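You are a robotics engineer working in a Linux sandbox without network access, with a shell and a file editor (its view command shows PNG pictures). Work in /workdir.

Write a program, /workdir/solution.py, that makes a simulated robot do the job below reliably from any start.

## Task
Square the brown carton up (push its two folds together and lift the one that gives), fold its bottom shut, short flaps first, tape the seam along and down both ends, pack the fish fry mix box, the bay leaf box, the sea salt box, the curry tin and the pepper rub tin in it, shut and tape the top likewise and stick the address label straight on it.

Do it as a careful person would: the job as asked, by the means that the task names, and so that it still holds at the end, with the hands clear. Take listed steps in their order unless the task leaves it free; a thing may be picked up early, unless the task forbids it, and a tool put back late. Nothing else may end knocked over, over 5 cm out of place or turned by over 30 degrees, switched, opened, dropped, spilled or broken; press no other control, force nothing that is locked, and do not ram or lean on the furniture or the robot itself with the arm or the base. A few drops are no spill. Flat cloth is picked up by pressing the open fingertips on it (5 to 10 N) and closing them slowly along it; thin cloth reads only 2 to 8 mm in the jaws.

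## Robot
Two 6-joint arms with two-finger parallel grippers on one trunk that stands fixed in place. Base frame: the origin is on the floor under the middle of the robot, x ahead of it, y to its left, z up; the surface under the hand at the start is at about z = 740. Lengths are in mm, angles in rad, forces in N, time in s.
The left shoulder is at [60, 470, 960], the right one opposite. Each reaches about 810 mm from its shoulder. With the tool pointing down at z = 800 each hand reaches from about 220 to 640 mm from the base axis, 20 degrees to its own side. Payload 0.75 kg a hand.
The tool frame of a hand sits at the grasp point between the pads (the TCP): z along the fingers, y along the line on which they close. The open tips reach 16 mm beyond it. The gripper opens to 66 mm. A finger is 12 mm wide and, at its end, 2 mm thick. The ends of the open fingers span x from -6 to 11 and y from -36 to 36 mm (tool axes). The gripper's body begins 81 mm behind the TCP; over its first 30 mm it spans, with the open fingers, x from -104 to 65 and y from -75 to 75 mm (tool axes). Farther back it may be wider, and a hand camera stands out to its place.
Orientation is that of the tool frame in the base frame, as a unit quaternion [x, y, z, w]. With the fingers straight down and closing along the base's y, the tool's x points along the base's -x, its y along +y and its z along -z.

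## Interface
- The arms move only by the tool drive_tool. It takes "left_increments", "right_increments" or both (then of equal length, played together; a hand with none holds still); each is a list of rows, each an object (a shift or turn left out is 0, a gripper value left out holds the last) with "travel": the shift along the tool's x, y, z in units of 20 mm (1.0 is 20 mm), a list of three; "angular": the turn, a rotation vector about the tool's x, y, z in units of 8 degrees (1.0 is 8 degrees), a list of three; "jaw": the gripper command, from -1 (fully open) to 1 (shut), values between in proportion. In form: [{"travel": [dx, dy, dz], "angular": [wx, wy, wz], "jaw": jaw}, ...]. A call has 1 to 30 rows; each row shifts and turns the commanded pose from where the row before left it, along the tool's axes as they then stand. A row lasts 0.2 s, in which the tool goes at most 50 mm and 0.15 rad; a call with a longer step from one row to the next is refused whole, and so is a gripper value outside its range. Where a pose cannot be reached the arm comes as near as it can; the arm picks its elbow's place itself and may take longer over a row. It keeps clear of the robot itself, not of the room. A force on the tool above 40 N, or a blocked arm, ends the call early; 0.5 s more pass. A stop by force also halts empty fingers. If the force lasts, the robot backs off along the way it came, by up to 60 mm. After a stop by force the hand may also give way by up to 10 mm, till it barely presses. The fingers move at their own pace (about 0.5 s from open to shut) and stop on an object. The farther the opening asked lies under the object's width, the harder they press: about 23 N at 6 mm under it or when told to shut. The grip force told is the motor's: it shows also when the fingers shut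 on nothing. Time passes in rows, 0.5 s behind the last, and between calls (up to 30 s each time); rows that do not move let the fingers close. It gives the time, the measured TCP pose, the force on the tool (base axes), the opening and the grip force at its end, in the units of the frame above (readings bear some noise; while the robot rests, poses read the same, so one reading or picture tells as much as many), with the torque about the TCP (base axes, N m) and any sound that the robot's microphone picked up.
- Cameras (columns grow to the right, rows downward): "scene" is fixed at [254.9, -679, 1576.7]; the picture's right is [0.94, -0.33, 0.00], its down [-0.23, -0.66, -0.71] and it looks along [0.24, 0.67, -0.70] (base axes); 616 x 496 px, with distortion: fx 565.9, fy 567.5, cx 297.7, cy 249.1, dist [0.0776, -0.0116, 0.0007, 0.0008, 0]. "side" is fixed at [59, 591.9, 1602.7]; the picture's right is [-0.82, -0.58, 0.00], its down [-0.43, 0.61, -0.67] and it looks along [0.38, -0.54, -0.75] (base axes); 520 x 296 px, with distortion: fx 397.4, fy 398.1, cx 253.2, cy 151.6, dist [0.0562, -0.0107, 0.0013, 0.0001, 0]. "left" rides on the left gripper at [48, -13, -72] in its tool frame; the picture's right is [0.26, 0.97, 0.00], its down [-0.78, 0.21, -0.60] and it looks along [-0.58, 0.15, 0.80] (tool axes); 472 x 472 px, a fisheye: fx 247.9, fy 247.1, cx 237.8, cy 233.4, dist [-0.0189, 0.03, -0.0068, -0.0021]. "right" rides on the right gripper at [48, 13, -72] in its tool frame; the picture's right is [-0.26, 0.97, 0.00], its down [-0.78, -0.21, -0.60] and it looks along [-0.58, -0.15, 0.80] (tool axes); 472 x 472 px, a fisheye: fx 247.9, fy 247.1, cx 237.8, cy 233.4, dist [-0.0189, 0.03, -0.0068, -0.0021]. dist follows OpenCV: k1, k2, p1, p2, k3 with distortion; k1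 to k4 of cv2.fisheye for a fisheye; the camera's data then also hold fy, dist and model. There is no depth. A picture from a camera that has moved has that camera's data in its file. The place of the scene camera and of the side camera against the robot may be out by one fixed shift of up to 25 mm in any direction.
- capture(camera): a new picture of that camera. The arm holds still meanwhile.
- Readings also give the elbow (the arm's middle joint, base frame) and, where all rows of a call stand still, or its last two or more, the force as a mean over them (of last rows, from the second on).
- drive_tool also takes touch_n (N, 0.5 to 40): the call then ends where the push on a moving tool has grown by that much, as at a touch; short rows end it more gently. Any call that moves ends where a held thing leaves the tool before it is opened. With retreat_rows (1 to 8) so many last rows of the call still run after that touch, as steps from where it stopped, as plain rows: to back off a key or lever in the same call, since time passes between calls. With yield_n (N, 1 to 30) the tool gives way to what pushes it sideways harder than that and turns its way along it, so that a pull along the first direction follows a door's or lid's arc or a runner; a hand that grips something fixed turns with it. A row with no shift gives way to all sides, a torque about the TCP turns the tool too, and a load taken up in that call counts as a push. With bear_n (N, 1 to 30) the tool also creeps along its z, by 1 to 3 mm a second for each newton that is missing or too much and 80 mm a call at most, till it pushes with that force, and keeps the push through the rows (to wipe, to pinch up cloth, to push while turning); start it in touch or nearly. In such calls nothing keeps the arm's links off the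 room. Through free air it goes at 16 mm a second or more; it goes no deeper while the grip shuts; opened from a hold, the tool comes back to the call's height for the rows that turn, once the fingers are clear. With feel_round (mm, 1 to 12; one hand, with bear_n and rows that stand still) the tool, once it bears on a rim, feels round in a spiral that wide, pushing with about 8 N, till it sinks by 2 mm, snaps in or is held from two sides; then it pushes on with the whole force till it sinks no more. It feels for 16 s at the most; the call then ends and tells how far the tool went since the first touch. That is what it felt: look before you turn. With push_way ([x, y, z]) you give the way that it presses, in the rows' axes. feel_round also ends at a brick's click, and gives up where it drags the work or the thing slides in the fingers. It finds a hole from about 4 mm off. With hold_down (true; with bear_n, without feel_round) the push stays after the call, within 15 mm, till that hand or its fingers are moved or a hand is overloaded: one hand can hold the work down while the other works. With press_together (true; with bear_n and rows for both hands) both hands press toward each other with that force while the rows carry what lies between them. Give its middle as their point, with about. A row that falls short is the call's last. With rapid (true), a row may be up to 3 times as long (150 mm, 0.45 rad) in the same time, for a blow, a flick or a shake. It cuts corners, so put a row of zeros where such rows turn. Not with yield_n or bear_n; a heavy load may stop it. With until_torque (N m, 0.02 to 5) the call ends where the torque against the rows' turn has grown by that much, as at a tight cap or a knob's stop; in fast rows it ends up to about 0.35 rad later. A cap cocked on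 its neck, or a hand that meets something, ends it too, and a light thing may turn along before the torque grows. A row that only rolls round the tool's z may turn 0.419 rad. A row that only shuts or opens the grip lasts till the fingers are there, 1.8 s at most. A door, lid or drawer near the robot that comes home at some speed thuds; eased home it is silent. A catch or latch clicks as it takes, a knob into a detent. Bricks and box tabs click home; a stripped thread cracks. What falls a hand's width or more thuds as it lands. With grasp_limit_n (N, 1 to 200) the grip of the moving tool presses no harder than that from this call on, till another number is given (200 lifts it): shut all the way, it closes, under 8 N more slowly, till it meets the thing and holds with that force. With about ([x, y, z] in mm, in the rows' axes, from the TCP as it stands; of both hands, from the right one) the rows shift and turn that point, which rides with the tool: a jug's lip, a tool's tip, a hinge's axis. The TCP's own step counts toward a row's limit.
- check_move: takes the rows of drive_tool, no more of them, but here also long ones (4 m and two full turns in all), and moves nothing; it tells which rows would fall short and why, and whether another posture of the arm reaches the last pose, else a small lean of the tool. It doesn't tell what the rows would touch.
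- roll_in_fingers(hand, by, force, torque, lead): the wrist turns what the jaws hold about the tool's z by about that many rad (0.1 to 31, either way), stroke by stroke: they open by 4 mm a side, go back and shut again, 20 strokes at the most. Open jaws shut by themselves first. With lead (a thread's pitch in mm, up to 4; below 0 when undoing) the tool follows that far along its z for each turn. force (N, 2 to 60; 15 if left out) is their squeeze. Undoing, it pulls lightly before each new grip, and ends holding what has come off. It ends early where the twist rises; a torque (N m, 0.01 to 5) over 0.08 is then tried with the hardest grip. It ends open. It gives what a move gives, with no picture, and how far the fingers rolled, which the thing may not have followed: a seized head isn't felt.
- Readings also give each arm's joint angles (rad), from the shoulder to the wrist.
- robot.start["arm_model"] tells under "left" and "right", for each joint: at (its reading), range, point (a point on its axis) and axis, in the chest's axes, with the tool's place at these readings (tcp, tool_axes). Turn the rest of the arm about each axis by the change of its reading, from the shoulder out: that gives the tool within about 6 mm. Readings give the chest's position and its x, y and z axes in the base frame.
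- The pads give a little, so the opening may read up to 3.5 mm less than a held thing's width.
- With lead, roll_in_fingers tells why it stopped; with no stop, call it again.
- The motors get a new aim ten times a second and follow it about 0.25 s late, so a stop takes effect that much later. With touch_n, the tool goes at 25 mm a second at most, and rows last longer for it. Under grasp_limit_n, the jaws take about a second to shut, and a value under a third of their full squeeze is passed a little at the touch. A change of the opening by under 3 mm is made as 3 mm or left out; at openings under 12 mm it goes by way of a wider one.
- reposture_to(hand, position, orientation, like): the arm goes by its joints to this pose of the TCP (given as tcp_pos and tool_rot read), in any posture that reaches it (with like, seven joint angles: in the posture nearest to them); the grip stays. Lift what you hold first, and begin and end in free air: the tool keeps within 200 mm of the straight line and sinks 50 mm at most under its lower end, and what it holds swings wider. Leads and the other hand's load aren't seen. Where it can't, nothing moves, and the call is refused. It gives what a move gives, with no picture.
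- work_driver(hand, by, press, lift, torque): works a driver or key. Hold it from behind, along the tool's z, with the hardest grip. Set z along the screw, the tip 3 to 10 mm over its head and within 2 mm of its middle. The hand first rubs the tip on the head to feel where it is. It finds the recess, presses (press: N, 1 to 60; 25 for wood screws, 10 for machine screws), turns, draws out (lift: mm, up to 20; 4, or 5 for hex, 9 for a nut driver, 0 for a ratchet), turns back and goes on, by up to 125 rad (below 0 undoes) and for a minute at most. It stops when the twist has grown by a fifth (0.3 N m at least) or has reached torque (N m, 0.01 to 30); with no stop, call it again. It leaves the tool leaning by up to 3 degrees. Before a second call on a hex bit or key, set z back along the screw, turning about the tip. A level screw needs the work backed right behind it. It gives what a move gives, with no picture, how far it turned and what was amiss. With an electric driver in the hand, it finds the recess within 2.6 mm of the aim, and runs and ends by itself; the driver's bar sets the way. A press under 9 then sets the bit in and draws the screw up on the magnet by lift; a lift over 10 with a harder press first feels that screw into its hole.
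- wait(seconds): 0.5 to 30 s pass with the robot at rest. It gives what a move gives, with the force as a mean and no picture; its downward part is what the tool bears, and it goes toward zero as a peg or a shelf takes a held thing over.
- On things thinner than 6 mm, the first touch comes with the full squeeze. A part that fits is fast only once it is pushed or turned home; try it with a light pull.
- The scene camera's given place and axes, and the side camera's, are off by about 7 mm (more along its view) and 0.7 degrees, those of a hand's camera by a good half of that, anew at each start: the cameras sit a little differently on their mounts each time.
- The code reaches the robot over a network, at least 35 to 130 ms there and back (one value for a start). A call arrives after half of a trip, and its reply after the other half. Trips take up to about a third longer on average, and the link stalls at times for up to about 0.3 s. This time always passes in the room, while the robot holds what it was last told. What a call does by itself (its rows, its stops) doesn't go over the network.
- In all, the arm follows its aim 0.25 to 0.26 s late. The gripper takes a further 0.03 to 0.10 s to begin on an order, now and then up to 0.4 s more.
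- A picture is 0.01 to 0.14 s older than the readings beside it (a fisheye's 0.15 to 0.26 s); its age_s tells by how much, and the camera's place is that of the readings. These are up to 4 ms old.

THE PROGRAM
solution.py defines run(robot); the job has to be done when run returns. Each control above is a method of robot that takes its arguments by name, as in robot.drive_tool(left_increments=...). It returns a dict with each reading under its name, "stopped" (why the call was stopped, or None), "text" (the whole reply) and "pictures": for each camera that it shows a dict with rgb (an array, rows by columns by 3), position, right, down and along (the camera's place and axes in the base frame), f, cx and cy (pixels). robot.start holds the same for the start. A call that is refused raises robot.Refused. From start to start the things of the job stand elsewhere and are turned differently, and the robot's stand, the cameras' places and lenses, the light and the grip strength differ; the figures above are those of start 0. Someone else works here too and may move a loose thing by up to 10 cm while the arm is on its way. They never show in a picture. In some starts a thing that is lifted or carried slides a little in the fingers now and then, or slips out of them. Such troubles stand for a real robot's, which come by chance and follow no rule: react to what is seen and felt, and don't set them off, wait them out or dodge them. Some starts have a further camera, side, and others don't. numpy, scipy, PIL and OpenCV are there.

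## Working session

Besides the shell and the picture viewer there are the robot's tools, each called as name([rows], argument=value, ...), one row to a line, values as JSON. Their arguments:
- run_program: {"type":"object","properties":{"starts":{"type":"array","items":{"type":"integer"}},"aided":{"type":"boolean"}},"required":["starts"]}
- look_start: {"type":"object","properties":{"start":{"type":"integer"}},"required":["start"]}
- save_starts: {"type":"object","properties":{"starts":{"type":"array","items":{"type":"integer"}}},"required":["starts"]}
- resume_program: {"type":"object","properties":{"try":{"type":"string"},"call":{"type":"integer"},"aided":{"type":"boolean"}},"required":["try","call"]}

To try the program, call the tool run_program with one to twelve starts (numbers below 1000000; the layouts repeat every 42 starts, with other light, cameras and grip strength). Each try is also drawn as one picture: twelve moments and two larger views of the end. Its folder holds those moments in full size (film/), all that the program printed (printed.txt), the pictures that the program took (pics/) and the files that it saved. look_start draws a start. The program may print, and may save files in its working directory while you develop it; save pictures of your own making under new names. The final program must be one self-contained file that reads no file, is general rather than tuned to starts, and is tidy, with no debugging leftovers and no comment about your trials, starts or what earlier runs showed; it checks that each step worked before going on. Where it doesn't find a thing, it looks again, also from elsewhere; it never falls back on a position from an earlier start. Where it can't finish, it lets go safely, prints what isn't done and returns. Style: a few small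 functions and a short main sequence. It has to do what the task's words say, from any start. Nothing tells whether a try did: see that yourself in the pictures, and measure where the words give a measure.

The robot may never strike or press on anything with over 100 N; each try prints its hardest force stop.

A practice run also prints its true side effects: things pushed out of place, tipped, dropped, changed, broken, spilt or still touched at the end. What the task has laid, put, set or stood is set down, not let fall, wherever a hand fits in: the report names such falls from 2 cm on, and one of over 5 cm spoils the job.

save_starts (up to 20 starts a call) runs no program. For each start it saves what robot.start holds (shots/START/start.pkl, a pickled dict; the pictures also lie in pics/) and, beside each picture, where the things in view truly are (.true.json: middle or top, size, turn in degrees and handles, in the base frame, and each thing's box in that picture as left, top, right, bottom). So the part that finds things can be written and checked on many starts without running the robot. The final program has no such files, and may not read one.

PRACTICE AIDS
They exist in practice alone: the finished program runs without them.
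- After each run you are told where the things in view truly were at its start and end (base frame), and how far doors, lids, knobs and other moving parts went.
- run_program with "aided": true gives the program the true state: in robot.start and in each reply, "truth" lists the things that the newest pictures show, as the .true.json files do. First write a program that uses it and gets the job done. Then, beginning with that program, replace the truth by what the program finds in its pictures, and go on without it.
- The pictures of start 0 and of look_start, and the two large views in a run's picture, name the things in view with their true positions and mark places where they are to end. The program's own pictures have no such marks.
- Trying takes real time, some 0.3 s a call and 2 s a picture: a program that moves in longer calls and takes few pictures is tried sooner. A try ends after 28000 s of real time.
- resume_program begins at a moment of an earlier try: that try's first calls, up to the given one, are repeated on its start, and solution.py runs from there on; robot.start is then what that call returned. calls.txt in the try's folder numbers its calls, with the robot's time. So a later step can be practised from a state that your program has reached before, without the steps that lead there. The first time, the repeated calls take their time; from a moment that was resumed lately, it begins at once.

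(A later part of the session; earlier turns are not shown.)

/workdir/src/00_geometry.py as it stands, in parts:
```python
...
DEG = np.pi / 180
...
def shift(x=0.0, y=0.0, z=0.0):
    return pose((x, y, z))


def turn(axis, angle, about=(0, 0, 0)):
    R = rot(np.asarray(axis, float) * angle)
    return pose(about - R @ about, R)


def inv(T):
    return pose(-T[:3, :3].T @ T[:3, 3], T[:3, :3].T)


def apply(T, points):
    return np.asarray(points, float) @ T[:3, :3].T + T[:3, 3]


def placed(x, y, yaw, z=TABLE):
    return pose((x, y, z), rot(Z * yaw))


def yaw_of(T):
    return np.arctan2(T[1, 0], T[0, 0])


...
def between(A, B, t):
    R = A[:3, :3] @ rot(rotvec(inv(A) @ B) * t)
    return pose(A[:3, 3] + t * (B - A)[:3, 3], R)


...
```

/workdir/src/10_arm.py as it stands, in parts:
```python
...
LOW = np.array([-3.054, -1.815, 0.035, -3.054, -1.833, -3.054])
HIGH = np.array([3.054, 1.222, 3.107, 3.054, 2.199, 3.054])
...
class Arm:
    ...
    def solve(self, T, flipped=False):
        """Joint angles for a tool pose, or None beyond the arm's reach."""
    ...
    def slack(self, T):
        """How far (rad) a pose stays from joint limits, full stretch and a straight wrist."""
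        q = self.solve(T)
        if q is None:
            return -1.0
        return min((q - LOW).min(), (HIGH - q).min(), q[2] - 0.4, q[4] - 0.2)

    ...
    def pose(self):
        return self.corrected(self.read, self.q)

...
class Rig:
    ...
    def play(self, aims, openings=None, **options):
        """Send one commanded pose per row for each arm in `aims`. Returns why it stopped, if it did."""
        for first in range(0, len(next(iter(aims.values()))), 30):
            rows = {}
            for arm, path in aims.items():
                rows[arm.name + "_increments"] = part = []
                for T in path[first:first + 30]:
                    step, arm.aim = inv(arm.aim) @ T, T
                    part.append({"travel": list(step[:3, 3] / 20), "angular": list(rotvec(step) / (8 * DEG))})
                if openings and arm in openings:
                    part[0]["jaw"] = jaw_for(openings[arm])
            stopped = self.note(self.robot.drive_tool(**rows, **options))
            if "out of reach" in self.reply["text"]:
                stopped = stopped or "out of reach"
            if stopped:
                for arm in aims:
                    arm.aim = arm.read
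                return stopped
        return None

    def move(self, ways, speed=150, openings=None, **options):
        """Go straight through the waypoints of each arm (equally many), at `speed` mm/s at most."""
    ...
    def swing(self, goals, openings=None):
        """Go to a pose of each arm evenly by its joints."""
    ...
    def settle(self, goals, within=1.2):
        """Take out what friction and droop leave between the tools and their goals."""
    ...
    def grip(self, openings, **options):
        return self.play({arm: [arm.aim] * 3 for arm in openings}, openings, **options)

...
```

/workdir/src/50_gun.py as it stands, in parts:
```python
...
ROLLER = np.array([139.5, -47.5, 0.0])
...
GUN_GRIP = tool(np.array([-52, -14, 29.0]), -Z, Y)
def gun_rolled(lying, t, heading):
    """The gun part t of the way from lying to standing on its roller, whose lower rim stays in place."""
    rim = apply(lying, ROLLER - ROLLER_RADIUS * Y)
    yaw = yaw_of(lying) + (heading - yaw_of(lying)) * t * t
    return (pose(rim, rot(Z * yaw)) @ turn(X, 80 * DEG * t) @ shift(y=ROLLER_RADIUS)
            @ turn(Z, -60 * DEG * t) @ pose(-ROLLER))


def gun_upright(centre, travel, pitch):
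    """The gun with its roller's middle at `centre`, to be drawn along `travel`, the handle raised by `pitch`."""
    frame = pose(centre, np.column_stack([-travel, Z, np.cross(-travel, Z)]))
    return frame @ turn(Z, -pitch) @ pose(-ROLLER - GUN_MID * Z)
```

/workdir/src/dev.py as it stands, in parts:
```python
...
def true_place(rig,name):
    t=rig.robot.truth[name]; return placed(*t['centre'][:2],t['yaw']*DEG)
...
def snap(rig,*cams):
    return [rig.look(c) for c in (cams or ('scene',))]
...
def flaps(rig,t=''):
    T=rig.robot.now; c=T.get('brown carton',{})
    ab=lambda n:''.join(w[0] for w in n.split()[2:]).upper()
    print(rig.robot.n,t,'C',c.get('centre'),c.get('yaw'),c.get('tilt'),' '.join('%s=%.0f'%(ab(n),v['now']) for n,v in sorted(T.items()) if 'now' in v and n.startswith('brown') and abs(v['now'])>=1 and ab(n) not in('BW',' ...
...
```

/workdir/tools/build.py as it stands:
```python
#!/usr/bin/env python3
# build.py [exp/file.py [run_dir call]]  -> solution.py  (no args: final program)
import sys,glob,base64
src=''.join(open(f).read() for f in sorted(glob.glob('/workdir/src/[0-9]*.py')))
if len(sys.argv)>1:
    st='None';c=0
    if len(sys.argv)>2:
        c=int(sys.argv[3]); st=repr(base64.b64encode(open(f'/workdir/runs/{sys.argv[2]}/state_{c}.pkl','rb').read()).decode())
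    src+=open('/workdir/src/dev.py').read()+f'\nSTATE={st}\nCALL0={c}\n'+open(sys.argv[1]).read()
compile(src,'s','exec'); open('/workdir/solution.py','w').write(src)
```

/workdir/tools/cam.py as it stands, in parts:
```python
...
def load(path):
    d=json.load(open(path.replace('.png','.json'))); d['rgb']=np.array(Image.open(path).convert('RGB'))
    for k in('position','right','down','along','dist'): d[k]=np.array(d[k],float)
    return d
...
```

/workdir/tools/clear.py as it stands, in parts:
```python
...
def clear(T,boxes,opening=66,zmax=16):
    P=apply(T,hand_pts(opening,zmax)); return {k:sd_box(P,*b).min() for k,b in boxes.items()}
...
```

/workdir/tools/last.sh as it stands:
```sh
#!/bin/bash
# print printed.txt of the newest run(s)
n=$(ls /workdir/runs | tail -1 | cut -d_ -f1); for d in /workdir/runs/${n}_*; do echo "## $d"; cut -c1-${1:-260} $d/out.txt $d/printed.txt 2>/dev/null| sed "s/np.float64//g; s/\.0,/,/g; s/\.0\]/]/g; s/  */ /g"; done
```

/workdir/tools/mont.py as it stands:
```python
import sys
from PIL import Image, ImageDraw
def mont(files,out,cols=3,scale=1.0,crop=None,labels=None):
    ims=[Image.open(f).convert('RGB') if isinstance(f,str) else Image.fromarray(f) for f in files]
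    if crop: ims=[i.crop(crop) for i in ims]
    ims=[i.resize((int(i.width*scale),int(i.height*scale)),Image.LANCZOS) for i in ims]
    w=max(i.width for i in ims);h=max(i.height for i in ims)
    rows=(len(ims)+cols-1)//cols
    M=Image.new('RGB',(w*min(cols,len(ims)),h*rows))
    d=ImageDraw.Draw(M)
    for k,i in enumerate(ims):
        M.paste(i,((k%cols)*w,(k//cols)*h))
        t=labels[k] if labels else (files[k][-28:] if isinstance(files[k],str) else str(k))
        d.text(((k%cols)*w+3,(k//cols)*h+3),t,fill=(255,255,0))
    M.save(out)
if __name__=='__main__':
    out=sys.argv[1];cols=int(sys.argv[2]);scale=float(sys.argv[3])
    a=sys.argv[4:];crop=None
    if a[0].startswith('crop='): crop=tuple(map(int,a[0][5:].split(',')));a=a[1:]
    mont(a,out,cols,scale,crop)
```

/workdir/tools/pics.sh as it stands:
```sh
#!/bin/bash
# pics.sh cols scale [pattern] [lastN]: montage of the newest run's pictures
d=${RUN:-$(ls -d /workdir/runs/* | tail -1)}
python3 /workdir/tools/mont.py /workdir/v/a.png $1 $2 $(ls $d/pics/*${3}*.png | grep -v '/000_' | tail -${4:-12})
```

```bash
cd /workdir; tools/last.sh; tools/pics.sh 3 0.9 side 3
```

```text
## /workdir/runs/047_start27
 slack [0.26, 0.66] 60 before C [315, -126, 876] -74.0 90 BBF=-1 FBF=-2 LBF=46 LW=85 RBF=40
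 [array([145., -20., 107.]), array([-149., 40., 107.])] [ 6.2 -7.5 -0.8] [ 7.3 0.4 -1.6]
 slack [0.17, 0.74] 61 short C [322, -134, 876] -74.0 90 BBF=-2 FBF=-1 LBF=107 LW=88 RBF=90
 [array([ 77., -24., 44.]), array([-83., 35., 54.])] [ 0.6 0.8 11.6] [ 0. -3.7 15.9]
 slack [0.89] 62 roll C [320, -135, 876] -74.0 90 BBF=-2 FBF=14 LBF=107 LW=88 RBF=86
 [array([ 77., -22., 44.]), array([-83., 29., 55.])] [-0.5 1.3 12.8] [-1.9 -1. 17.3]
 slack [0.37] 63 roll C [323, -135, 876] -73.0 90 BBF=-1 FBF=57 LBF=107 LW=88 RBF=90
 [array([ 77., -23., 44.]), array([-83., 34., 49.])] [ 0.5 1.7 12.4] [-4.3 -1.2 20.4]
 slack [0.37] 64 out C [325, -136, 876] -73.0 90 BBF=-1 FBF=47 LBF=107 LW=88 RBF=85
 [array([ 76., -23., 44.]), array([-132., 48., 50.])] [-0.1 -0.1 10.5] [0.3 3. 0.8]
 slack [0.47] 66 down C [323, -137, 876] -73.0 90 BBF=-1 FBF=90 LBF=107 LW=88 RBF=90
 [array([ 76., -21., 44.]), array([-137., 41., 2.])] [-0.6 -0.1 10. ] [-2.8 -0.4 23.5]
 slack [0.19] 68 left off C [324, -137, 876] -73.0 90 BBF=-1 FBF=90 LBF=90 LW=88 RBF=90
 [array([148., -48., 154.]), array([-137., 41., 2.])] [-0.3 -0.4 -4.6] [-0.2 -1.2 22.7]
 slack [0.5] 69 at C [324, -137, 876] -73.0 90 BBF=-1 FBF=90 LBF=90 LW=88 RBF=90
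 [array([ 67., -107., 126.]), array([-137., 40., 2.])] [ 0.6 -1.3 3.4] [-1. -0.4 21.7]
 slack [0.48] 70 45 C [319, -139, 876] -71.0 90 BBF=39 FBF=90 LBF=90 LW=88 RBF=90
 [array([ 67., -51., 98.]), array([-136., 41., 2.])] [ 8.2 -0.2 7.4] [-0.6 -1.3 22.3]
 slack [0.44] [71] STOPPED stopped in row 8 (left hand): the force on the tool passed its limit at 40 
71 90 C [321, -138, 876] -71.0 90 BBF=90 FBF=90 LBF=90 LW=88 RBF=90
 [array([ 65., -33., 58.]), array([-134., 40., 5.])] [-2.7 1.4 2.3] [-0.4 -0.9 2.6]
 slack [0.45] 72 right off C [321, -139, 876] -71.0 90 BBF=86 FBF=86 LBF=90 LW=88 RBF=90
 [array([ 65., -34., 62.]), array([-185., 38., 117.])] [-2.7 2.9 4. ] [-0.7 0.7 -4.6]
== CHECKPOINT end call 73 t 114.3
```

View /workdir/v/a.png

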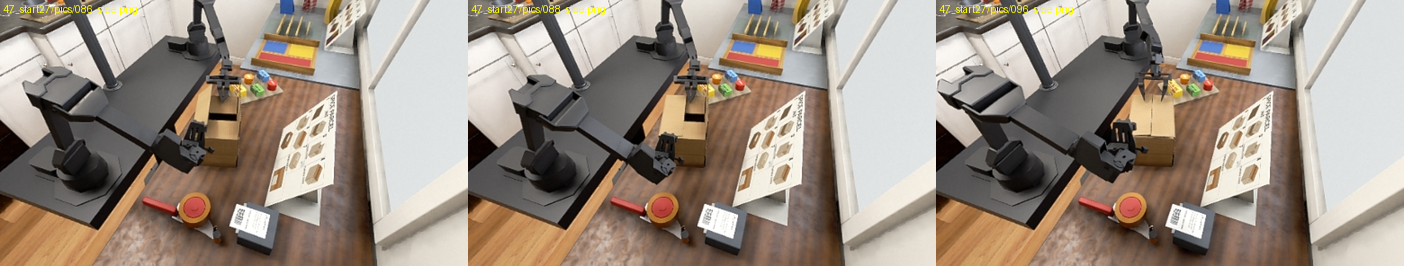

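```bash
cd /workdir
cat > exp/tp1.py <<'E'
def gt(rig,tag,B,H=GUN_GRIP):
    R=rig.right; t=rig.robot.now.get('red tape gun',{}); G=R.pose@inv(H); c=rig.robot.now.get('brown carton',{})
    print(rig.robot.n,tag,'off',np.array(t.get('centre',[0,0,0]))-apply(G,(0,0,29)),t.get('yaw'),t.get('tilt'),'roller',apply(inv(B)@G,ROLLER+29*Z),'F',R.force@B[:3,:3],round(R.opening),c.get('centre'),c.get('yaw'),[k for k in rig.robot.now if 'tape' in k and k!='red tape gun'])
def experiment(rig,job):
    L,R=rig.arms; H=GUN_GRIP; B=job.box
    rig.move({L:shift(z=-7)@L.goal}); flaps(rig); print(L.force)
    G=true_place(rig,'red tape gun')
    rig.swing({R:shift(z=160)@G@H},openings={R:50})
    rig.move({R:shift(z=40)@G@H})
    rig.move({R:G@H},speed=60); rig.settle({R:G@H})
    rig.grip({R:0}); gt(rig,'shut',B); snap(rig,R)
    G=R.pose@inv(H); G=placed(*G[:2,3],yaw_of(G))
    w=[gun_rolled(G,t,-30*DEG)@H for t in np.linspace(.1,1,10)]; print([round(R.slack(T),2) for T in w])
    rig.move({R:w},speed=120); gt(rig,'rolled',B)
    rig.move({R:shift(z=30)@R.goal}); gt(rig,'lift',B)
    at=lambda x,z,p:gun_upright(apply(B,(x,0,z)),B[:3,0],p*DEG)@H
    w=[between(R.goal,at(-200,-10,90),t) for t in np.linspace(.1,1,10)]; print([round(R.slack(T),2) for T in w])
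    rig.move({R:w},speed=100); gt(rig,'near',B); rig.settle({R:at(-165,-10,92)}); gt(rig,'near',B); snap(rig,R,L,'side','scene')
E
python3 tools/build.py exp/tp1.py 047_start27 73
```

```text
(no output)
```

resume_program(try="047_start27", call=73, aided=true)

```text
start 27: the program ran to its end; ended at 136 s after 15 calls; force stops 3, the hardest at 45 N; side effects: parcel back bottom is still touched; parcel front bottom is still touched; picture: runs/048_start27/film.png
truly, at the start (base frame, mm): brown carton middle [395.0, -45.0, 742.0], turned -90.0 degrees; fish fry mix box middle [375.0, 275.0, 772.0], turned 135.0 degrees; brown carton inside top [350.0, -45.0, 828.0], turned -90.0 degrees; bay leaf box middle [482.0, 306.0, 767.0], turned 135.0 degrees; sea salt box middle [483.0, 446.0, 769.0], turned 135.0 degrees; curry tin middle [412.0, 383.0, 772.0], turned 132.0 degrees; pepper rub tin middle [554.0, 368.0, 772.0], turned 132.0 degrees; address label middle [639.0, -430.0, 815.0], turned -90.0 degrees; brown carton front bottom flap middle [301.0, -45.0, 742.0], turned to 0.0 degrees (shut 90.0, open 0.0); brown carton left bottom flap middle [305.0, -10.0, 749.0], turned to 0.0 degrees (shut 90.0, open 0.0); brown carton left wall middle [395.0, -10.0, 749.0], turned to 2.0 degrees (shut 90.0, open 0.0); brown carton back bottom flap middle [301.0, -215.0, 752.0], turned to 0.0 degrees (shut 90.0, open 0.0); brown carton back wall middle [395.0, -215.0, 752.0], turned to 178.0 degrees (shut 90.0, open 0.0); seasoning board middle [445.0, 339.0, 746.0], turned 132.0 degrees; brown carton left top flap middle [485.0, -10.0, 749.0], turned to 0.0 degrees (shut 90.0, open 0.0); brown carton front top flap middle [489.0, -45.0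, 742.0], turned to 0.0 degrees (shut 90.0, open 0.0)
truly, at the end (base frame, mm): brown carton middle [323.0, -143.0, 876.0], turned -71.0 degrees; fish fry mix box middle [375.0, 275.0, 772.0], turned 135.0 degrees; brown carton inside top [405.0, -114.0, 921.0], turned -71.0 degrees; bay leaf box middle [482.0, 306.0, 767.0], turned 135.0 degrees; sea salt box middle [483.0, 446.0, 769.0], turned 135.0 degrees; curry tin middle [412.0, 383.0, 772.0], turned 132.0 degrees; pepper rub tin middle [554.0, 368.0, 772.0], turned 132.0 degrees; address label middle [639.0, -430.0, 815.0], turned -90.0 degrees; brown carton left bottom flap middle [379.0, -43.0, 924.0], turned to 89.4 degrees (shut 90.0, open 0.0); brown carton left wall middle [366.0, -2.0, 876.0], turned to 87.7 degrees (shut 90.0, open 0.0); brown carton front bottom flap middle [363.0, -129.0, 937.0], turned to 77.4 degrees (shut 90.0, open 0.0); brown carton back bottom flap middle [450.0, -106.0, 938.0], turned to 75.4 degrees (shut 90.0, open 0.0); brown carton back wall middle [489.0, -92.0, 876.0], turned to 92.3 degrees (shut 90.0, open 0.0); brown carton right bottom flap middle [433.0, -191.0, 924.0], turned to 89.4 degrees (shut 90.0, open 0.0); brown carton left top flap middle [366.0, -2.0, 787.0], turned to 0.0 degrees (shut 90.0, open 0.0); brown carton right wall middle [446.0, -233.0, 876.0], turned to 87.7 degrees (shut 90.0, open 0.0)
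truly, parts that move: brown carton front bottom flap turns from 90 (shut) to 0 (open) degrees: 0 at the start, -2.1 to 90.3 on the way, 77.4 at the end; brown carton left bottom flap turns from 90 (shut) to 0 (open) degrees: 0 at the start, 0 to 106.7 on the way, 89.4 at the end; brown carton left wall turns from 90 (shut) to 0 (open) degrees: 2 at the start, 2 to 87.8 on the way, 87.7 at the end; brown carton back bottom flap turns from 90 (shut) to 0 (open) degrees: 0 at the start, -1.5 to 90 on the way, 75.4 at the end; brown carton back wall turns from 90 (shut) to 0 (open) degrees: 178 at the start, 92.2 to 178 on the way, 92.3 at the end; brown carton left top flap turns from 90 (shut) to 0 (open) degrees: 0 at the start, 0 to 0 on the way, 0 at the end; brown carton front top flap turns from 90 (shut) to 0 (open) degrees: 0 at the start, 0 to 0 on the way, 0 at the end; brown carton right bottom flap turns from 90 (shut) to 0 (open) degrees: 40 at the start, 40 to 90.3 on the way, 89.4 at the end
```

```bash
cd /workdir; tools/last.sh; tools/pics.sh 3 1 '' 5
```

```text
## /workdir/runs/048_start27
74 C [322, -141, 876] -71.0 90 BBF=83 FBF=84 LBF=90 LW=88 RBF=90
[ 1.2 -2.3 7.6]
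 [77] STOPPED stopped in row 4 (right hand): the force on the tool passed its limit at 45
 [78] STOPPED stopped in row 1 (right hand): the force on the tool passed its limit at 43
79 shut off [-13. -14.9 -37.9] 1.0 0 roller [-404.4 -36.1 -58.5] F [ 0.4 -1.3 -0.5] 0 [323, -143, 876] -71.0 []
[(0.41), (0.49), (0.58), (0.68), (0.78), (0.86), (0.83), (0.8), (0.77), (0.73)]
81 rolled off [-128. 28.8 -129.3] 1.0 0 roller [-431.8 -14.7 -119.9] F [2.5 1.5 2.3] 0 [323, -143, 876] -71.0 []
82 lift off [-126.8 28.6 -148.3] 1.0 0 roller [-428. -10.7 -101.6] F [ 1.8 1.2 -4.6] 0 [323, -143, 876] -71.0 []
[(0.86), (0.92), (0.93), (0.86), (0.8), (0.74), (0.63), (0.44), (0.22), (-0.03)]
83 near off [-486.2 349.8 -999.6] None None roller [-203.1 0.4 -16.2] F [-0.8 -5.9 -2.9] 0 [323, -143, 876] -71.0 []
 [84] right hand out of reach, approached as far as the arm can: row 1 (row 1: joint 4 at its end (1 is at the shoulder); short by 26.0 mm and 0.035 rad)
84 near off [ -484.7 348.9 -1000. ] None None roller [-201. 2.1 -15.5] F [ 1.1 -6.1 -2.3] 0 [323, -143, 876] -71.0 []
== CHECKPOINT end call 88 t 135.8
```

View /workdir/v/a.png

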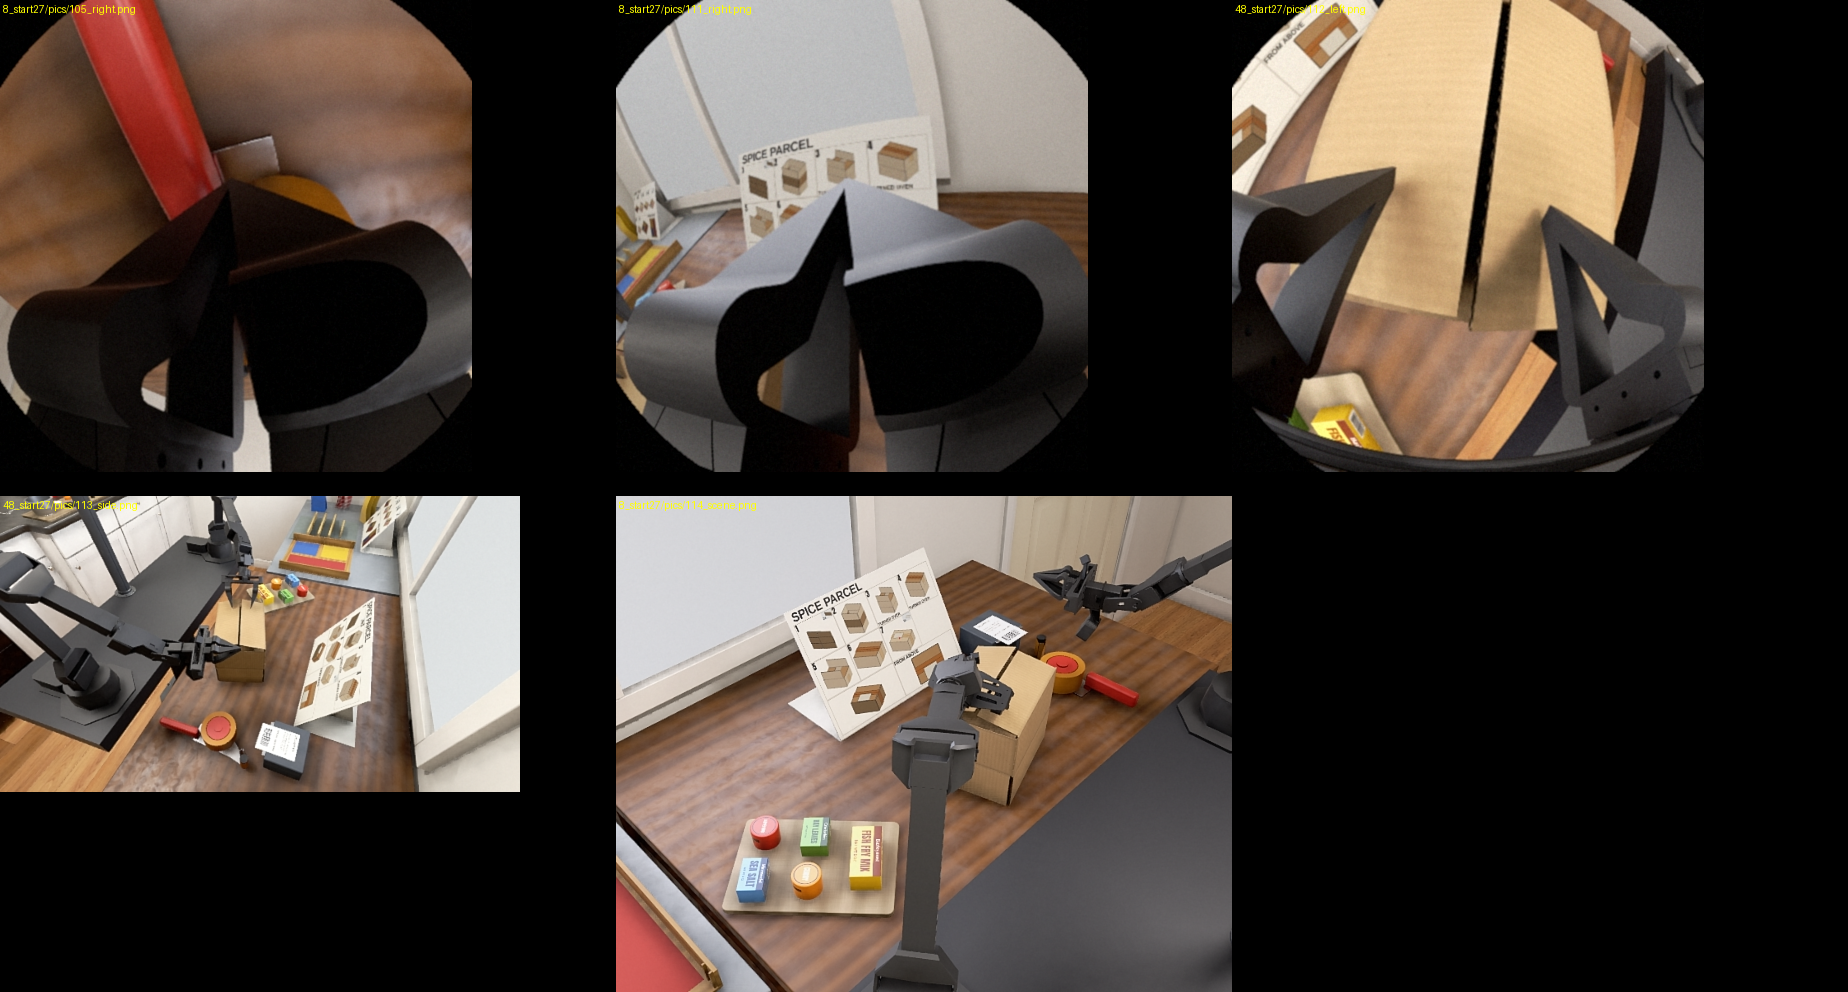

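```bash
cd /workdir; cat > /tmp/a.py <<'E'
exec(open('tools/lib.py').read())
for run,a,b in(('047_start27',70,73),('048_start27',74,79),('025_start27',40,46)):
  print(run)
  for n,name,r in pickle.load(open(f'runs/{run}/log.pkl','rb')):
    if a<=n<=b and 'left_tcp_pos' in r: print(n,name,r['left_tcp_pos'],r['left_contact_force'],r['right_tcp_pos'],r['right_tool_rot'],r['right_contact_force'],r['right_opening'],np.round(r['right_joint angles'],2),r['stopped'])
  for d in pickle.load(open(f'runs/{run}/data.pkl','rb')):
    if a<=d[0]<=b: print('   ',d[0],d[1],d[2][:3,3],d[3][:3,3])
print(pickle.load(open('runs/048_start27/state_88.pkl','rb'))['truth']['red tape gun'])
E
python3 /tmp/a.py; sed -n 68,80p runs/048_start27/calls.txt | cut -c1-200
```

```text
047_start27
70 drive_tool [395.2, -34.8, 982.2] [8.2, -0.2, 7.4] [393.4, -252.5, 903.2] [0.846, 0.085, -0.122, -0.512] [-0.6, -1.3, 22.3] 53.8 [0.12 0.45 0.   1.91 1.1  1.39 2.48] None
71 drive_tool [378.5, -40.6, 942.7] [-2.7, 1.4, 2.3] [394.3, -251.3, 904.9] [0.844, 0.081, -0.121, -0.516] [-0.4, -0.9, 2.6] 50.8 [0.12 0.45 0.   1.91 1.11 1.39 2.48] stopped in row 8 (left hand): the force on the tool passed its limit at 40 N (the readings are from after the stop); the commanded pose is now the measured one
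72 drive_tool [378.6, -40.7, 946.5] [-2.7, 2.9, 4.0] [407.0, -301.2, 1015.7] [0.825, 0.147, -0.066, -0.542] [-0.7, 0.7, -4.6] 49.9 [-0.02  0.26  0.    1.79  1.06  1.63  2.52] None
    70 left [366.95 -47.83 970.09] [395.2 -34.8 982.2]
    70 right [ 387.83 -262.79  878.83] [ 393.4 -252.5  903.2]
    72 left [378.5 -40.6 942.7] [378.6 -40.7 946.5]
    72 right [ 405.3  -305.96  999.3 ] [ 407.  -301.2 1015.7]
048_start27
74 drive_tool [379.8, -43.1, 948.3] [1.2, -2.3, 7.6] [406.9, -301.3, 1016.3] [0.825, 0.148, -0.066, -0.542] [-0.1, 0.9, -4.3] 49.9 [-0.02  0.26  0.    1.79  1.06  1.63  2.52] None
75 drive_tool [379.9, -43.1, 948.2] [0.0, -1.0, 6.9] [364.3, -458.9, 942.4] [-0.031, 0.999, 0.008, 0.023] [7.1, -0.7, -0.3] 49.9 [ 0.02 -0.12  0.    2.12  0.02  1.1  -0.04] None
76 drive_tool [379.9, -43.1, 948.2] [-0.2, 0.0, 7.5] [372.7, -450.7, 826.5] [-0.04, 0.999, 0.012, 0.03] [1.6, -0.3, 3.3] 49.9 [ 0.05  0.14  0.    2.27  0.04  0.67 -0.06] None
77 drive_tool [380.3, -43.9, 949.5] [-0.8, 3.2, 2.4] [378.1, -448.1, 804.2] [-0.041, 0.998, 0.013, 0.044] [-1.9, 0.5, 1.7] 49.5 [ 0.05  0.21  0.    2.28  0.05  0.56 -0.07] stopped in row 4 (right hand): the force on the tool passed its limit at 45 N (the readings are from after the stop); the commanded pose is now the measured one
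78 drive_tool [381.3, -44.8, 952.5] [-1.1, 1.8, 1.7] [381.0, -450.5, 803.8] [-0.047, 0.998, 0.0, 0.05] [-1.0, 0.8, 1.1] 49.9 [ 0.06  0.21  0.    2.28 -0.    0.55 -0.03] stopped in row 1 (right hand): the force on the tool passed its limit at 43 N (the readings are from after the stop); the commanded pose is now the measured one
79 drive_tool [381.4, -44.9, 953.0] [-2.1, 2.5, 2.4] [381.3, -449.9, 803.6] [-0.048, 0.998, 0.002, 0.051] [1.1, 0.8, -0.5] 0.0 [ 0.06  0.21  0.    2.28  0.    0.55 -0.04] None
    74 left [378.5  -40.51 935.69] [379.8 -43.1 948.3]
    74 right [ 405.3  -305.96  999.3 ] [ 406.9 -301.3 1016.3]
    75 left [378.5  -40.51 935.69] [379.9 -43.1 948.2]
    75 right [ 359.98 -465.75  931.47] [ 364.3 -458.9  942.4]
    76 left [378.5  -40.51 935.69] [379.9 -43.1 948.2]
    76 right [ 360.37 -463.78  810.98] [ 372.7 -450.7  826.5]
    79 left [378.5  -40.51 935.69] [381.4 -44.9 953. ]
    79 right [ 381.  -450.5  803.8] [ 381.3 -449.9  803.6]
025_start27
40 drive_tool [397.1, 45.9, 874.1] [-6.5, 6.9, 0.1] [355.9, -460.1, 888.7] [-0.037, 0.999, -0.012, 0.004] [-6.9, 0.0, -0.6] 66.0 [ 0.05 -0.03  0.    2.22 -0.03  0.95 -0.01] None
41 drive_tool [400.6, 43.5, 783.2] [0.5, -0.8, 2.4] [362.9, -459.2, 814.8] [-0.042, 0.999, -0.008, 0.011] [1.9, 0.1, 2.3] 49.9 [ 0.05  0.17  0.    2.29 -0.03  0.67 -0.02] None
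42 drive_tool [400.6, 43.4, 782.6] [1.5, -1.2, 3.0] [364.2, -458.1, 774.1] [-0.044, 0.999, -0.006, 0.011] [1.8, 0.0, 3.1] 49.9 [ 0.05  0.29  0.    2.3  -0.02  0.52 -0.02] None
43 drive_tool [400.4, 43.4, 782.4] [1.3, 0.3, 2.8] [361.4, -460.3, 771.2] [-0.051, 0.999, -0.011, 0.009] [0.9, 0.2, 3.0] 49.9 [ 0.05  0.3   0.    2.31 -0.04  0.52 -0.02] None
44 drive_tool [400.3, 43.5, 782.2] [0.8, -1.2, 2.7] [360.5, -462.9, 770.5] [-0.05, 0.999, -0.017, 0.008] [1.0, 0.3, 2.3] 49.9 [ 0.05  0.3   0.    2.31 -0.07  0.52  0.  ] None
45 drive_tool [400.1, 43.7, 782.0] [1.3, -0.4, 1.9] [360.0, -463.1, 770.3] [-0.049, 0.999, -0.017, 0.007] [1.3, 0.2, 4.6] 21.6 [ 0.04  0.3   0.    2.31 -0.07  0.52  0.01] None
68 106.1 s drive_tool
69 107.7 s drive_tool
70 109.9 s drive_tool
71 112.5 s drive_tool
72 114.3 s drive_tool
73 114.4 s capture
74 115.5 s drive_tool
75 121.0 s drive_tool
76 122.6 s drive_tool
77 124.3 s drive_tool
78 125.4 s drive_tool
79 126.8 s drive_tool
80 126.9 s captureTraceback (most recent call last):
  File "/tmp/a.py", line 6, in <module>
    for d in pickle.load(open(f'runs/{run}/data.pkl','rb')):
                         ~~~~^^^^^^^^^^^^^^^^^^^^^^^^^^^^^
FileNotFoundError: [Errno 2] No such file or directory: 'runs/025_start27/data.pkl'
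```

```bash
cd /workdir; python3 - <<'E'
s=open('src/10_arm.py').read()
s=s.replace("""                for arm in aims:
                    arm.aim = arm.read
""","""                for arm in aims if stopped == "out of reach" else self.arms:
                    arm.aim = arm.read
""")
open('src/10_arm.py','w').write(s)
E
cat > /tmp/a.py <<'E'
exec(open('tools/lib.py').read()); exec(open('tools/clear.py').read())
def slack(a,T,fl):
    q=a.solve(T,fl)
    if q is None: return -1
    return min((q-LOW).min(),(HIGH-q).min(),q[2]-.4,abs(q[4])-.2)
W=np.array(((-170,-10,92),(-136,-10,92),(-136,60,88),(-60,64,80),(60,64,60),(130,62,40),(136,-15,35),(136,-15,60)),float)
W=np.vstack([np.linspace(a,b,4,endpoint=False) for a,b in zip(W,W[1:])]+[W[-1:]])
for fl in(0,1):
 for t in((0,15,30) if not fl else (-15,0,15)):
  H=GUN_GRIP@turn(Y,t*DEG)
  for az in(90,105,120,135,150,165,180):
    row=[]
    for x in(380,470):
      for y in(-150,-100,-50,0,50):
        s=[]
        for zc in(875.5,792.5):
            B=placed(x,y,az*DEG,zc)
            s.append(min(slack(AR,gun_upright(apply(B,(a,0,z)),B[:3,0],p*DEG)@H,fl) for a,z,p in W))
        row.append('%3.0f'%(100*max(min(s),-.09)))
      row.append('|')
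    print('flip' if fl else 'norm',t,az,' '.join(row))
print((GUN_GRIP@turn(Y,.5))[:3,2])
E
python3 /tmp/a.py
```

```text
norm 0 90  -9  -9  -9  -9  -9 |  -9  -9  -9  -9  -9 |
norm 0 105   0   2  -9  -9  -9 |  -8  -9  -9  -9  -9 |
norm 0 120  -5  -8  -8  -9  -9 |  -3  -7  -7  -9  -9 |
norm 0 135  -2   3  -4  -6  -7 |  -1  -6  -6  -1  -5 |
norm 0 150  -3  -3  -3  -5  -2 |  -8  -4  -3  -6  -2 |
norm 0 165  -7  -5  -8  -7  -3 |  10   2  -4  -9  -9 |
norm 0 180  21  18  12   0  -9 |  -9  -9  -9  -9  -9 |
norm 15 90   6  -9  -9  -9  -9 |  -9  -9  -9  -9  -9 |
norm 15 105   1  13  -9  -9  -9 |  -8   5  -9  -9  -9 |
norm 15 120  -6  -6  -8   1  -9 |  -5  -6  -6  -8  -9 |
norm 15 135  -6  -5  -4  -9  -7 |  -7  -6  -5  -5  -5 |
norm 15 150  -9  -7  -5  -6  -7 |   0  -5  -8  -9  -7 |
norm 15 165  10   5   2   0  -1 |  13   9   1  -9  -9 |
norm 15 180  23  17   9  -5  -9 |  -9  -9  -9  -9  -9 |
norm 30 90   1  -9  -9  -9  -9 |  -0  -9  -9  -9  -9 |
norm 30 105   1  15  -3  -9  -9 |  -8   5  -9  -9  -9 |
norm 30 120  -8  -7  -8   3  -9 |  -8  -8  -9  -8  -9 |
norm 30 135  -8  -8  -8  -7  -8 |  -6  -8  -8  -8  -8 |
norm 30 150   4  -1  -5  -8  -8 |  23  20  15  10   1 |
norm 30 165  21  25  21  14   5 |  -1  -8  -9  -9  -9 |
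norm 30 180  10   4  -6  -9  -9 |  -9  -9  -9  -9  -9 |
flip -15 90  -9  -9  -9  -9  -9 |  -9  -9  -9  -9  -9 |
flip -15 105  -6  -9  -9  -9  -9 |  -7  -9  -9  -9  -9 |
flip -15 120  -9  -9  -8  -9  -9 |  -9  -9  -9  -9  -9 |
flip -15 135  -9  -9  -9  -9  -9 |  -9  -9  -9  -9  -9 |
flip -15 150  -9  -9  -9  -9  -9 |  -9  -9  -9  -9  -8 |
flip -15 165  -8  -5  -9  -9  -9 |  -6   0  -9  -9  -9 |
flip -15 180  -2  -7  -3  -9  -9 |  -9  -9  -9  -9  -9 |
flip 0 90  -9  -9  -9  -9  -9 |  -9  -9  -9  -9  -9 |
flip 0 105  -8   0  -9  -9  -9 |  -9  -9  -9  -9  -9 |
flip 0 120  -8  -9  -8  -9  -9 |  -6  -8  -8  -9  -9 |
flip 0 135  -3  -8  -5  -5  -5 |  -9  -8  -8  -7  -6 |
flip 0 150  -5  -5  -8  -2  -2 |  -2  -2  -7  -4  -0 |
flip 0 165  -1  -8  -3   1  -0 |  -5  -8  -9  -9  -9 |
flip 0 180  -5  -4  -6  -6  -9 |  -9  -9  -9  -9  -9 |
flip 15 90  -9  -9  -9  -9  -9 |  -9  -9  -9  -9  -9 |
flip 15 105  -9  -7  -9  -9  -9 |  -9  -7  -9  -9  -9 |
flip 15 120  -8  -8  -8  -7  -9 |  -8  -8  -9  -9  -9 |
flip 15 135  -8  -9  -8  -7  -7 |  -5  -6  -8  -9  -8 |
flip 15 150  -1  -7  -6  -7  -4 |  -3  -9  -7  -3  -7 |
flip 15 165  -5  -5  -2  -4  -7 |  -4  -9  -5  -9  -9 |
flip 15 180  -6  -5  -5  -6  -9 |  -9  -9  -9  -9  -9 |
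[-0.48  0.   -0.88]
```

```bash
cd /workdir; sed -i 's/for t in((0,15,30) if not fl else (-15,0,15)):/for t in((-30,-15) if not fl else (20,)):/' /tmp/a.py; python3 /tmp/a.py; cat > /tmp/b.py <<'E'
exec(open('tools/lib.py').read()); exec(open('tools/clear.py').read())
W=np.array(((-170,-10,92),(-136,-10,92),(-136,60,88),(-60,64,80),(60,64,60),(130,62,40),(136,-15,35),(136,-15,60)),float)
for az,x,y,t,fl in((105,400,-100,0,0),(135,420,-60,20,1),(150,420,-60,20,1),(180,400,-100,0,0)):
  print(az,x,y,t,fl)
  for zc in(875.5,792.5):
    B=placed(x,y,az*DEG,zc)
    for a,z,p in W[[1,3,5,6,7]]:
        T=gun_upright(apply(B,(a,0,z)),B[:3,0],p*DEG)@GUN_GRIP@turn(Y,t*DEG); q=AR.solve(T,fl); print('  ',zc,a,z,p,T[:3,3].round(),None if q is None else (q/DEG).round())
E
python3 /tmp/b.py
```

```text
norm -30 90  -9  -9  -9  -9  -9 |  -9  -9  -9  -9  -9 |
norm -30 105  -9  -9  -9  -9  -9 |  -9  -9  -9  -9  -9 |
norm -30 120  -9  -9  -9  -9  -9 |  -6  -9  -9  -9  -9 |
norm -30 135  -8  -8  -6  -9  -9 |  -8  -5   2  -9  -9 |
norm -30 150  -9  -7  -7  -2  -8 |  -9  -9  -7  -3  -9 |
norm -30 165  -9  -9  -9  -9  -3 |  -9  -9  -9  -9  -9 |
norm -30 180  -9  -9  -9  -9  -9 |  -9  -9  -9  -9  -9 |
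norm -15 90  -9  -9  -9  -9  -9 |  -9  -9  -9  -9  -9 |
norm -15 105   1  -9  -9  -9  -9 |  -7  -9  -9  -9  -9 |
norm -15 120  -9  -9  -7  -9  -9 |  -9  -9  -9  -9  -9 |
norm -15 135  -9  -9  -9  -9  -9 |  -9  -9  -9  -9  -9 |
norm -15 150  -9  -9  -9  -9  -9 |  -9  -9  -9  -9  -8 |
norm -15 165  -8  -5  -9  -9  -9 |  -7  -6  -9  -9  -9 |
norm -15 180  -8  -1  -7  -9  -9 |  -9  -9  -9  -9  -9 |
flip 20 90  -9  -9  -9  -9  -9 |  -5  -9  -9  -9  -9 |
flip 20 105  -8  -8  -9  -9  -9 |  -8  -7  -9  -9  -9 |
flip 20 120  -7  -8  -9  -7  -9 |  -8  -8  -9  -9  -9 |
flip 20 135  -7  -8  -9  -8  -7 |  -4  -6  -7  -8  -8 |
flip 20 150  -4  -8  -5  -8  -5 |  -5  -8  -6  -3  -7 |
flip 20 165  -7  -3  -4  -6  -8 |  -7  -7  -5  -9  -9 |
flip 20 180  -6  -3  -6  -9  -9 |  -9  -9  -9  -9  -9 |
[-0.48  0.   -0.88]
105 400 -100 0 0
   875.5 -136.0 -10.0 92.0 [ 446. -270. 1056.] [  38.   -6.  140. -149.   48.  -20.]
   875.5 -60.0 64.0 80.0 [ 415. -158. 1134.] [  58.   -4.  120. -115.   49.  -65.]
   875.5 130.0 62.0 40.0 [ 334.  146. 1086.] [  82.   51.   42.  -91.   67. -137.]
   875.5 136.0 -15.0 35.0 [329. 164. 998.] [  83.   61.   39.  -94.   68. -134.]
   875.5 136.0 -15.0 60.0 [ 348.   96. 1043.] [ 80.  41.  70. -99.  66. -98.]
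   792.5 -136.0 -10.0 92.0 [ 446. -270.  973.] [  38.   11.  144. -155.   67.   -8.]
   792.5 -60.0 64.0 80.0 [ 415. -158. 1051.] [  58.    5.  127. -126.   57.  -47.]
   792.5 130.0 62.0 40.0 [ 334.  146. 1003.] [  82.   55.   50.  -96.   68. -124.]
   792.5 136.0 -15.0 35.0 [329. 164. 915.] [  83.   70.   38.  -97.   69. -126.]
   792.5 136.0 -15.0 60.0 [348.  96. 960.] [  80.   49.   72. -104.   68.  -87.]
135 420 -60 20 1
   875.5 -136.0 -10.0 92.0 [ 545. -185. 1056.] [  24.   25.  113.  -21.  -70. -163.]
   875.5 -60.0 64.0 80.0 [ 462. -102. 1134.] [ 39.  11. 115. -11. -56. 179.]
   875.5 130.0 62.0 40.0 [ 240.  120. 1086.] [ 79.  24.  99.  24. -49. 108.]
   875.5 136.0 -15.0 35.0 [226. 134. 998.] [ 80.  36.  99.  22. -58. 108.]
   875.5 136.0 -15.0 60.0 [ 277.   83. 1043.] [ 75.  29. 106.  21. -64. 133.]
   792.5 -136.0 -10.0 92.0 [ 545. -185.  973.] [  24.   37.  112.  -19.  -81. -167.]
   792.5 -60.0 64.0 80.0 [ 462. -102. 1051.] [ 39.  22. 119.  -9. -71. 176.]
   792.5 130.0 62.0 40.0 [ 240.  120. 1003.] [ 79.  34. 101.  20. -61. 114.]
   792.5 136.0 -15.0 35.0 [226. 134. 915.] [ 80.  47.  97.  20. -67. 112.]
   792.5 136.0 -15.0 60.0 [277.  83. 960.] [ 75.  41. 105.  19. -75. 137.]
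150 420 -60 20 1
   875.5 -136.0 -10.0 92.0 [ 573. -148. 1056.] [  21.   33.   96.  -38.  -69. -147.]
   875.5 -60.0 64.0 80.0 [ 472.  -90. 1134.] [  33.   16.  107.  -34.  -61. -161.]
   875.5 130.0 62.0 40.0 [ 199.   68. 1086.] [ 75.  14. 116.  -0. -53. 128.]
   875.5 136.0 -15.0 35.0 [183.  77. 998.] [ 78.  27. 117.   1. -65. 123.]
   875.5 136.0 -15.0 60.0 [ 244.   41. 1043.] [ 70.  21. 120.  -0. -68. 149.]
   792.5 -136.0 -10.0 92.0 [ 573. -148.  973.] [  21.   44.   95.  -37.  -77. -154.]
   792.5 -60.0 64.0 80.0 [ 472.  -90. 1051.] [  33.   26.  111.  -30.  -72. -169.]
   792.5 130.0 62.0 40.0 [ 199.   68. 1003.] [ 75.  26. 118.  -0. -67. 128.]
   792.5 136.0 -15.0 35.0 [183.  77. 915.] [ 78.  41. 115.   1. -77. 123.]
   792.5 136.0 -15.0 60.0 [244.  41. 960.] [ 70.  35. 119.  -0. -81. 149.]
180 400 -100 0 0
   875.5 -136.0 -10.0 92.0 [ 576. -100. 1056.] [18. 45. 60. 95. 72. 77.]
   875.5 -60.0 64.0 80.0 [ 460. -100. 1134.] [23. 18. 90. 98. 68. 60.]
   875.5 130.0 62.0 40.0 [ 145. -100. 1086.] [ 64. -21. 147. 140.  43. -18.]
   875.5 136.0 -15.0 35.0 [ 126. -100.  998.] [ 69.  -3. 155. 156.  64. -44.]
   875.5 136.0 -15.0 60.0 [ 197. -100. 1043.] [ 51.  -8. 146. 133.  58.  -0.]
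   792.5 -136.0 -10.0 92.0 [ 576. -100.  973.] [18. 51. 64. 98. 74. 66.]
   792.5 -60.0 64.0 80.0 [ 460. -100. 1051.] [ 23.  24.  97. 103.  70.  46.]
   792.5 130.0 62.0 40.0 [ 145. -100. 1003.] [ 64.  -4. 154. 150.  63. -36.]
   792.5 136.0 -15.0 35.0 [ 126. -100.  915.] [ 69.  22. 155. 159.  88. -54.]
   792.5 136.0 -15.0 60.0 [ 197. -100.  960.] [ 51.  11. 149. 139.  75. -17.]
```

```bash
cd /workdir
cat tools/tops.py; python3 - <<'E'
import json,glob,pickle,numpy as np
L={}
for n in range(42):
    d={}
    for f in glob.glob(f'/workdir/shots/{n}/**/*.true.json',recursive=True):
        j=json.load(open(f)); j=j if isinstance(j,list) else j.get('things',j)
        for t in j: d[t['name']]=t
    L[n]=d
pickle.dump(L,open('/workdir/layouts2.pkl','wb'))
for n,d in L.items():
    f=lambda k:('%4d %4d %4d'%(*d[k]['centre'][:2],d[k]['yaw'])) if k in d else ' '*14
    print(n,'|',f('brown carton'),'|',f('seasoning board'),'|',f('red tape gun'),'|',f('address label'), [k for k in d if not any(w in k for w in('brown','box','tin','gun','label','seasoning'))])
print(L[27]['seasoning board'])
E
```

```text
exec(open('/workdir/tools/lib.py').read())
ims=[]
for n in range(0,42,1):
    d=loadpic(f'/workdir/shots/{n}/pics/000_scene.png'); v=View(d)
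    im=rect(v,(450,0,740),(0,-1,0),(-1,0,0),1300,700,res=4.2,step=100)
    cv2.putText(im,str(n),(4,16),0,0.6,(255,255,0),2); ims.append(im)
rows=[np.hstack(ims[i:i+6]) for i in range(0,42,6)]
Image.fromarray(np.vstack(rows)).save('/workdir/v/a.png')
L=pickle.load(open('/workdir/layouts.pkl','rb'))
for n,l in enumerate(L):
    c=l['brown carton']; F=placed(*c['centre'][:2],c['yaw']*DEG); g=l.get('red tape gun')
    print(n,c['centre'][:2],c['yaw'],'gun',g and (g['centre'][:2],g['yaw'],apply(inv(F),g['centre'])[:2].round()),'lab',l.get('address label',{}).get('centre'),l.get('address label',{}).get('yaw'))
0 |  369  -12  -65 |                |                |  654 -401  -87 []
1 |  468   17  -91 |  502  348 -139 |                |  678 -419  -72 []
2 |  353  -15  -93 |  473  382  100 |                |  698 -396  -73 []
3 |  299  -49  -77 |  342  270    3 |                |  640 -507  -81 []
4 |  445   55  -90 |  417  429 -180 |                |  689 -330  -90 []
5 |  484  -39  -86 |                |                |  728 -403  -65 ['linen tray']
6 |  421  -62  -72 |  468  298  134 |                |  733 -449  -98 []
7 |  432   47 -105 |  593  359  100 |                |  753 -397  -80 []
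8 |  474  -59  -99 |  459  321  124 |                |  736 -445  -82 []
9 |  426   13  -98 |                |                |  702 -318  -95 []
10 |  495   55  -90 |  508  381  -78 |                |  739 -330  -90 []
11 |  387   24  -77 |                |                |  725 -333  -82 []
12 |  295   97  -66 |                |                |  603 -293  -76 []
13 |  395  -95  -90 |  492  288  158 |                |  639 -480  -90 []
14 |  419  -30  -87 |  413  355   72 |                |  639 -380  -90 []
15 |  341  -77  -90 |  407  302  -35 |                |  587 -461  -91 []
16 |  451  -35  -87 |                |                |  653 -401  -97 []
17 |  409   53  -71 |  393  371  -16 |                |  665 -375 -117 []
18 |                |                |                |  689 -430  -90 []
19 |  343  149  -67 |  527  419  -91 |                |  651 -309  -94 []
20 |  357    1  -79 |  454  341 -147 |                |  647 -387  -98 []
21 |  371 -119 -105 |                |                |  575 -504  -94 []
22 |  358   44  -96 |  390  376 -177 |                |  655 -381  -93 []
23 |  395  -45  -90 |  494  296 -167 |                |  639 -430  -90 []
24 |  445  -95  -90 |  510  239  -99 |                |  689 -480  -90 []
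25 |  440  -21  -78 |  480  318  167 |                |  731 -414  -56 []
26 |  478    2 -118 |                |                |  690 -450  -96 []
27 |  395  -45  -90 |  445  339  132 |                |  639 -430  -90 []
28 |  480   38  -98 |  619  370   76 |                |  697 -360  -81 []
29 |  409  -17  -92 |  475  271  110 |                |  653 -472  -76 []
30 |  395    5  -90 |                |                |  639 -380  -90 []
31 |  373   -2  -64 |  441  333  136 |                |  651 -395  -87 []
32 |  395  -45  -90 |  464  270  177 |                |  639 -430  -90 []
33 |  407   74  -95 |                |                |  629 -320  -93 []
34 |  395   34  -70 |                |                |  685 -386  -90 []
35 |  462  -91  -98 |  540  262   76 |                |  756 -441  -92 []
36 |  445  -45  -90 |                |                |  689 -430  -90 []
37 |  395   55  -90 |                |                |  639 -330  -90 []
38 |  345    5  -90 |  383  343  -23 |                |  589 -380  -90 []
39 |  481   64  -99 |  448  332   98 |  459 -300  -10 |  702 -354 -115 []
40 |  460   -2  -91 |  499  314  -32 |                |  740 -424  -63 []
41 |  448  -32 -104 |  490  332  -70 |                |  676 -433  -94 []
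{'name': 'seasoning board', 'centre': [445.0, 339.0, 746.0], 'size': [210.0, 300.0, 12.0], 'yaw': 132.0, 'tilt': 0, 'foot_top_z': [740.0, 752.0], 'box': [124, 38, 338, 244]}
```

```bash
cd /workdir; python3 tools/tops.py >/dev/null
```

```text
Traceback (most recent call last):
  File "/workdir/tools/tops.py", line 11, in <module>
    c=l['brown carton']; F=placed(*c['centre'][:2],c['yaw']*DEG); g=l.get('red tape gun')
      ~^^^^^^^^^^^^^^^^
KeyError: 'brown carton'
```

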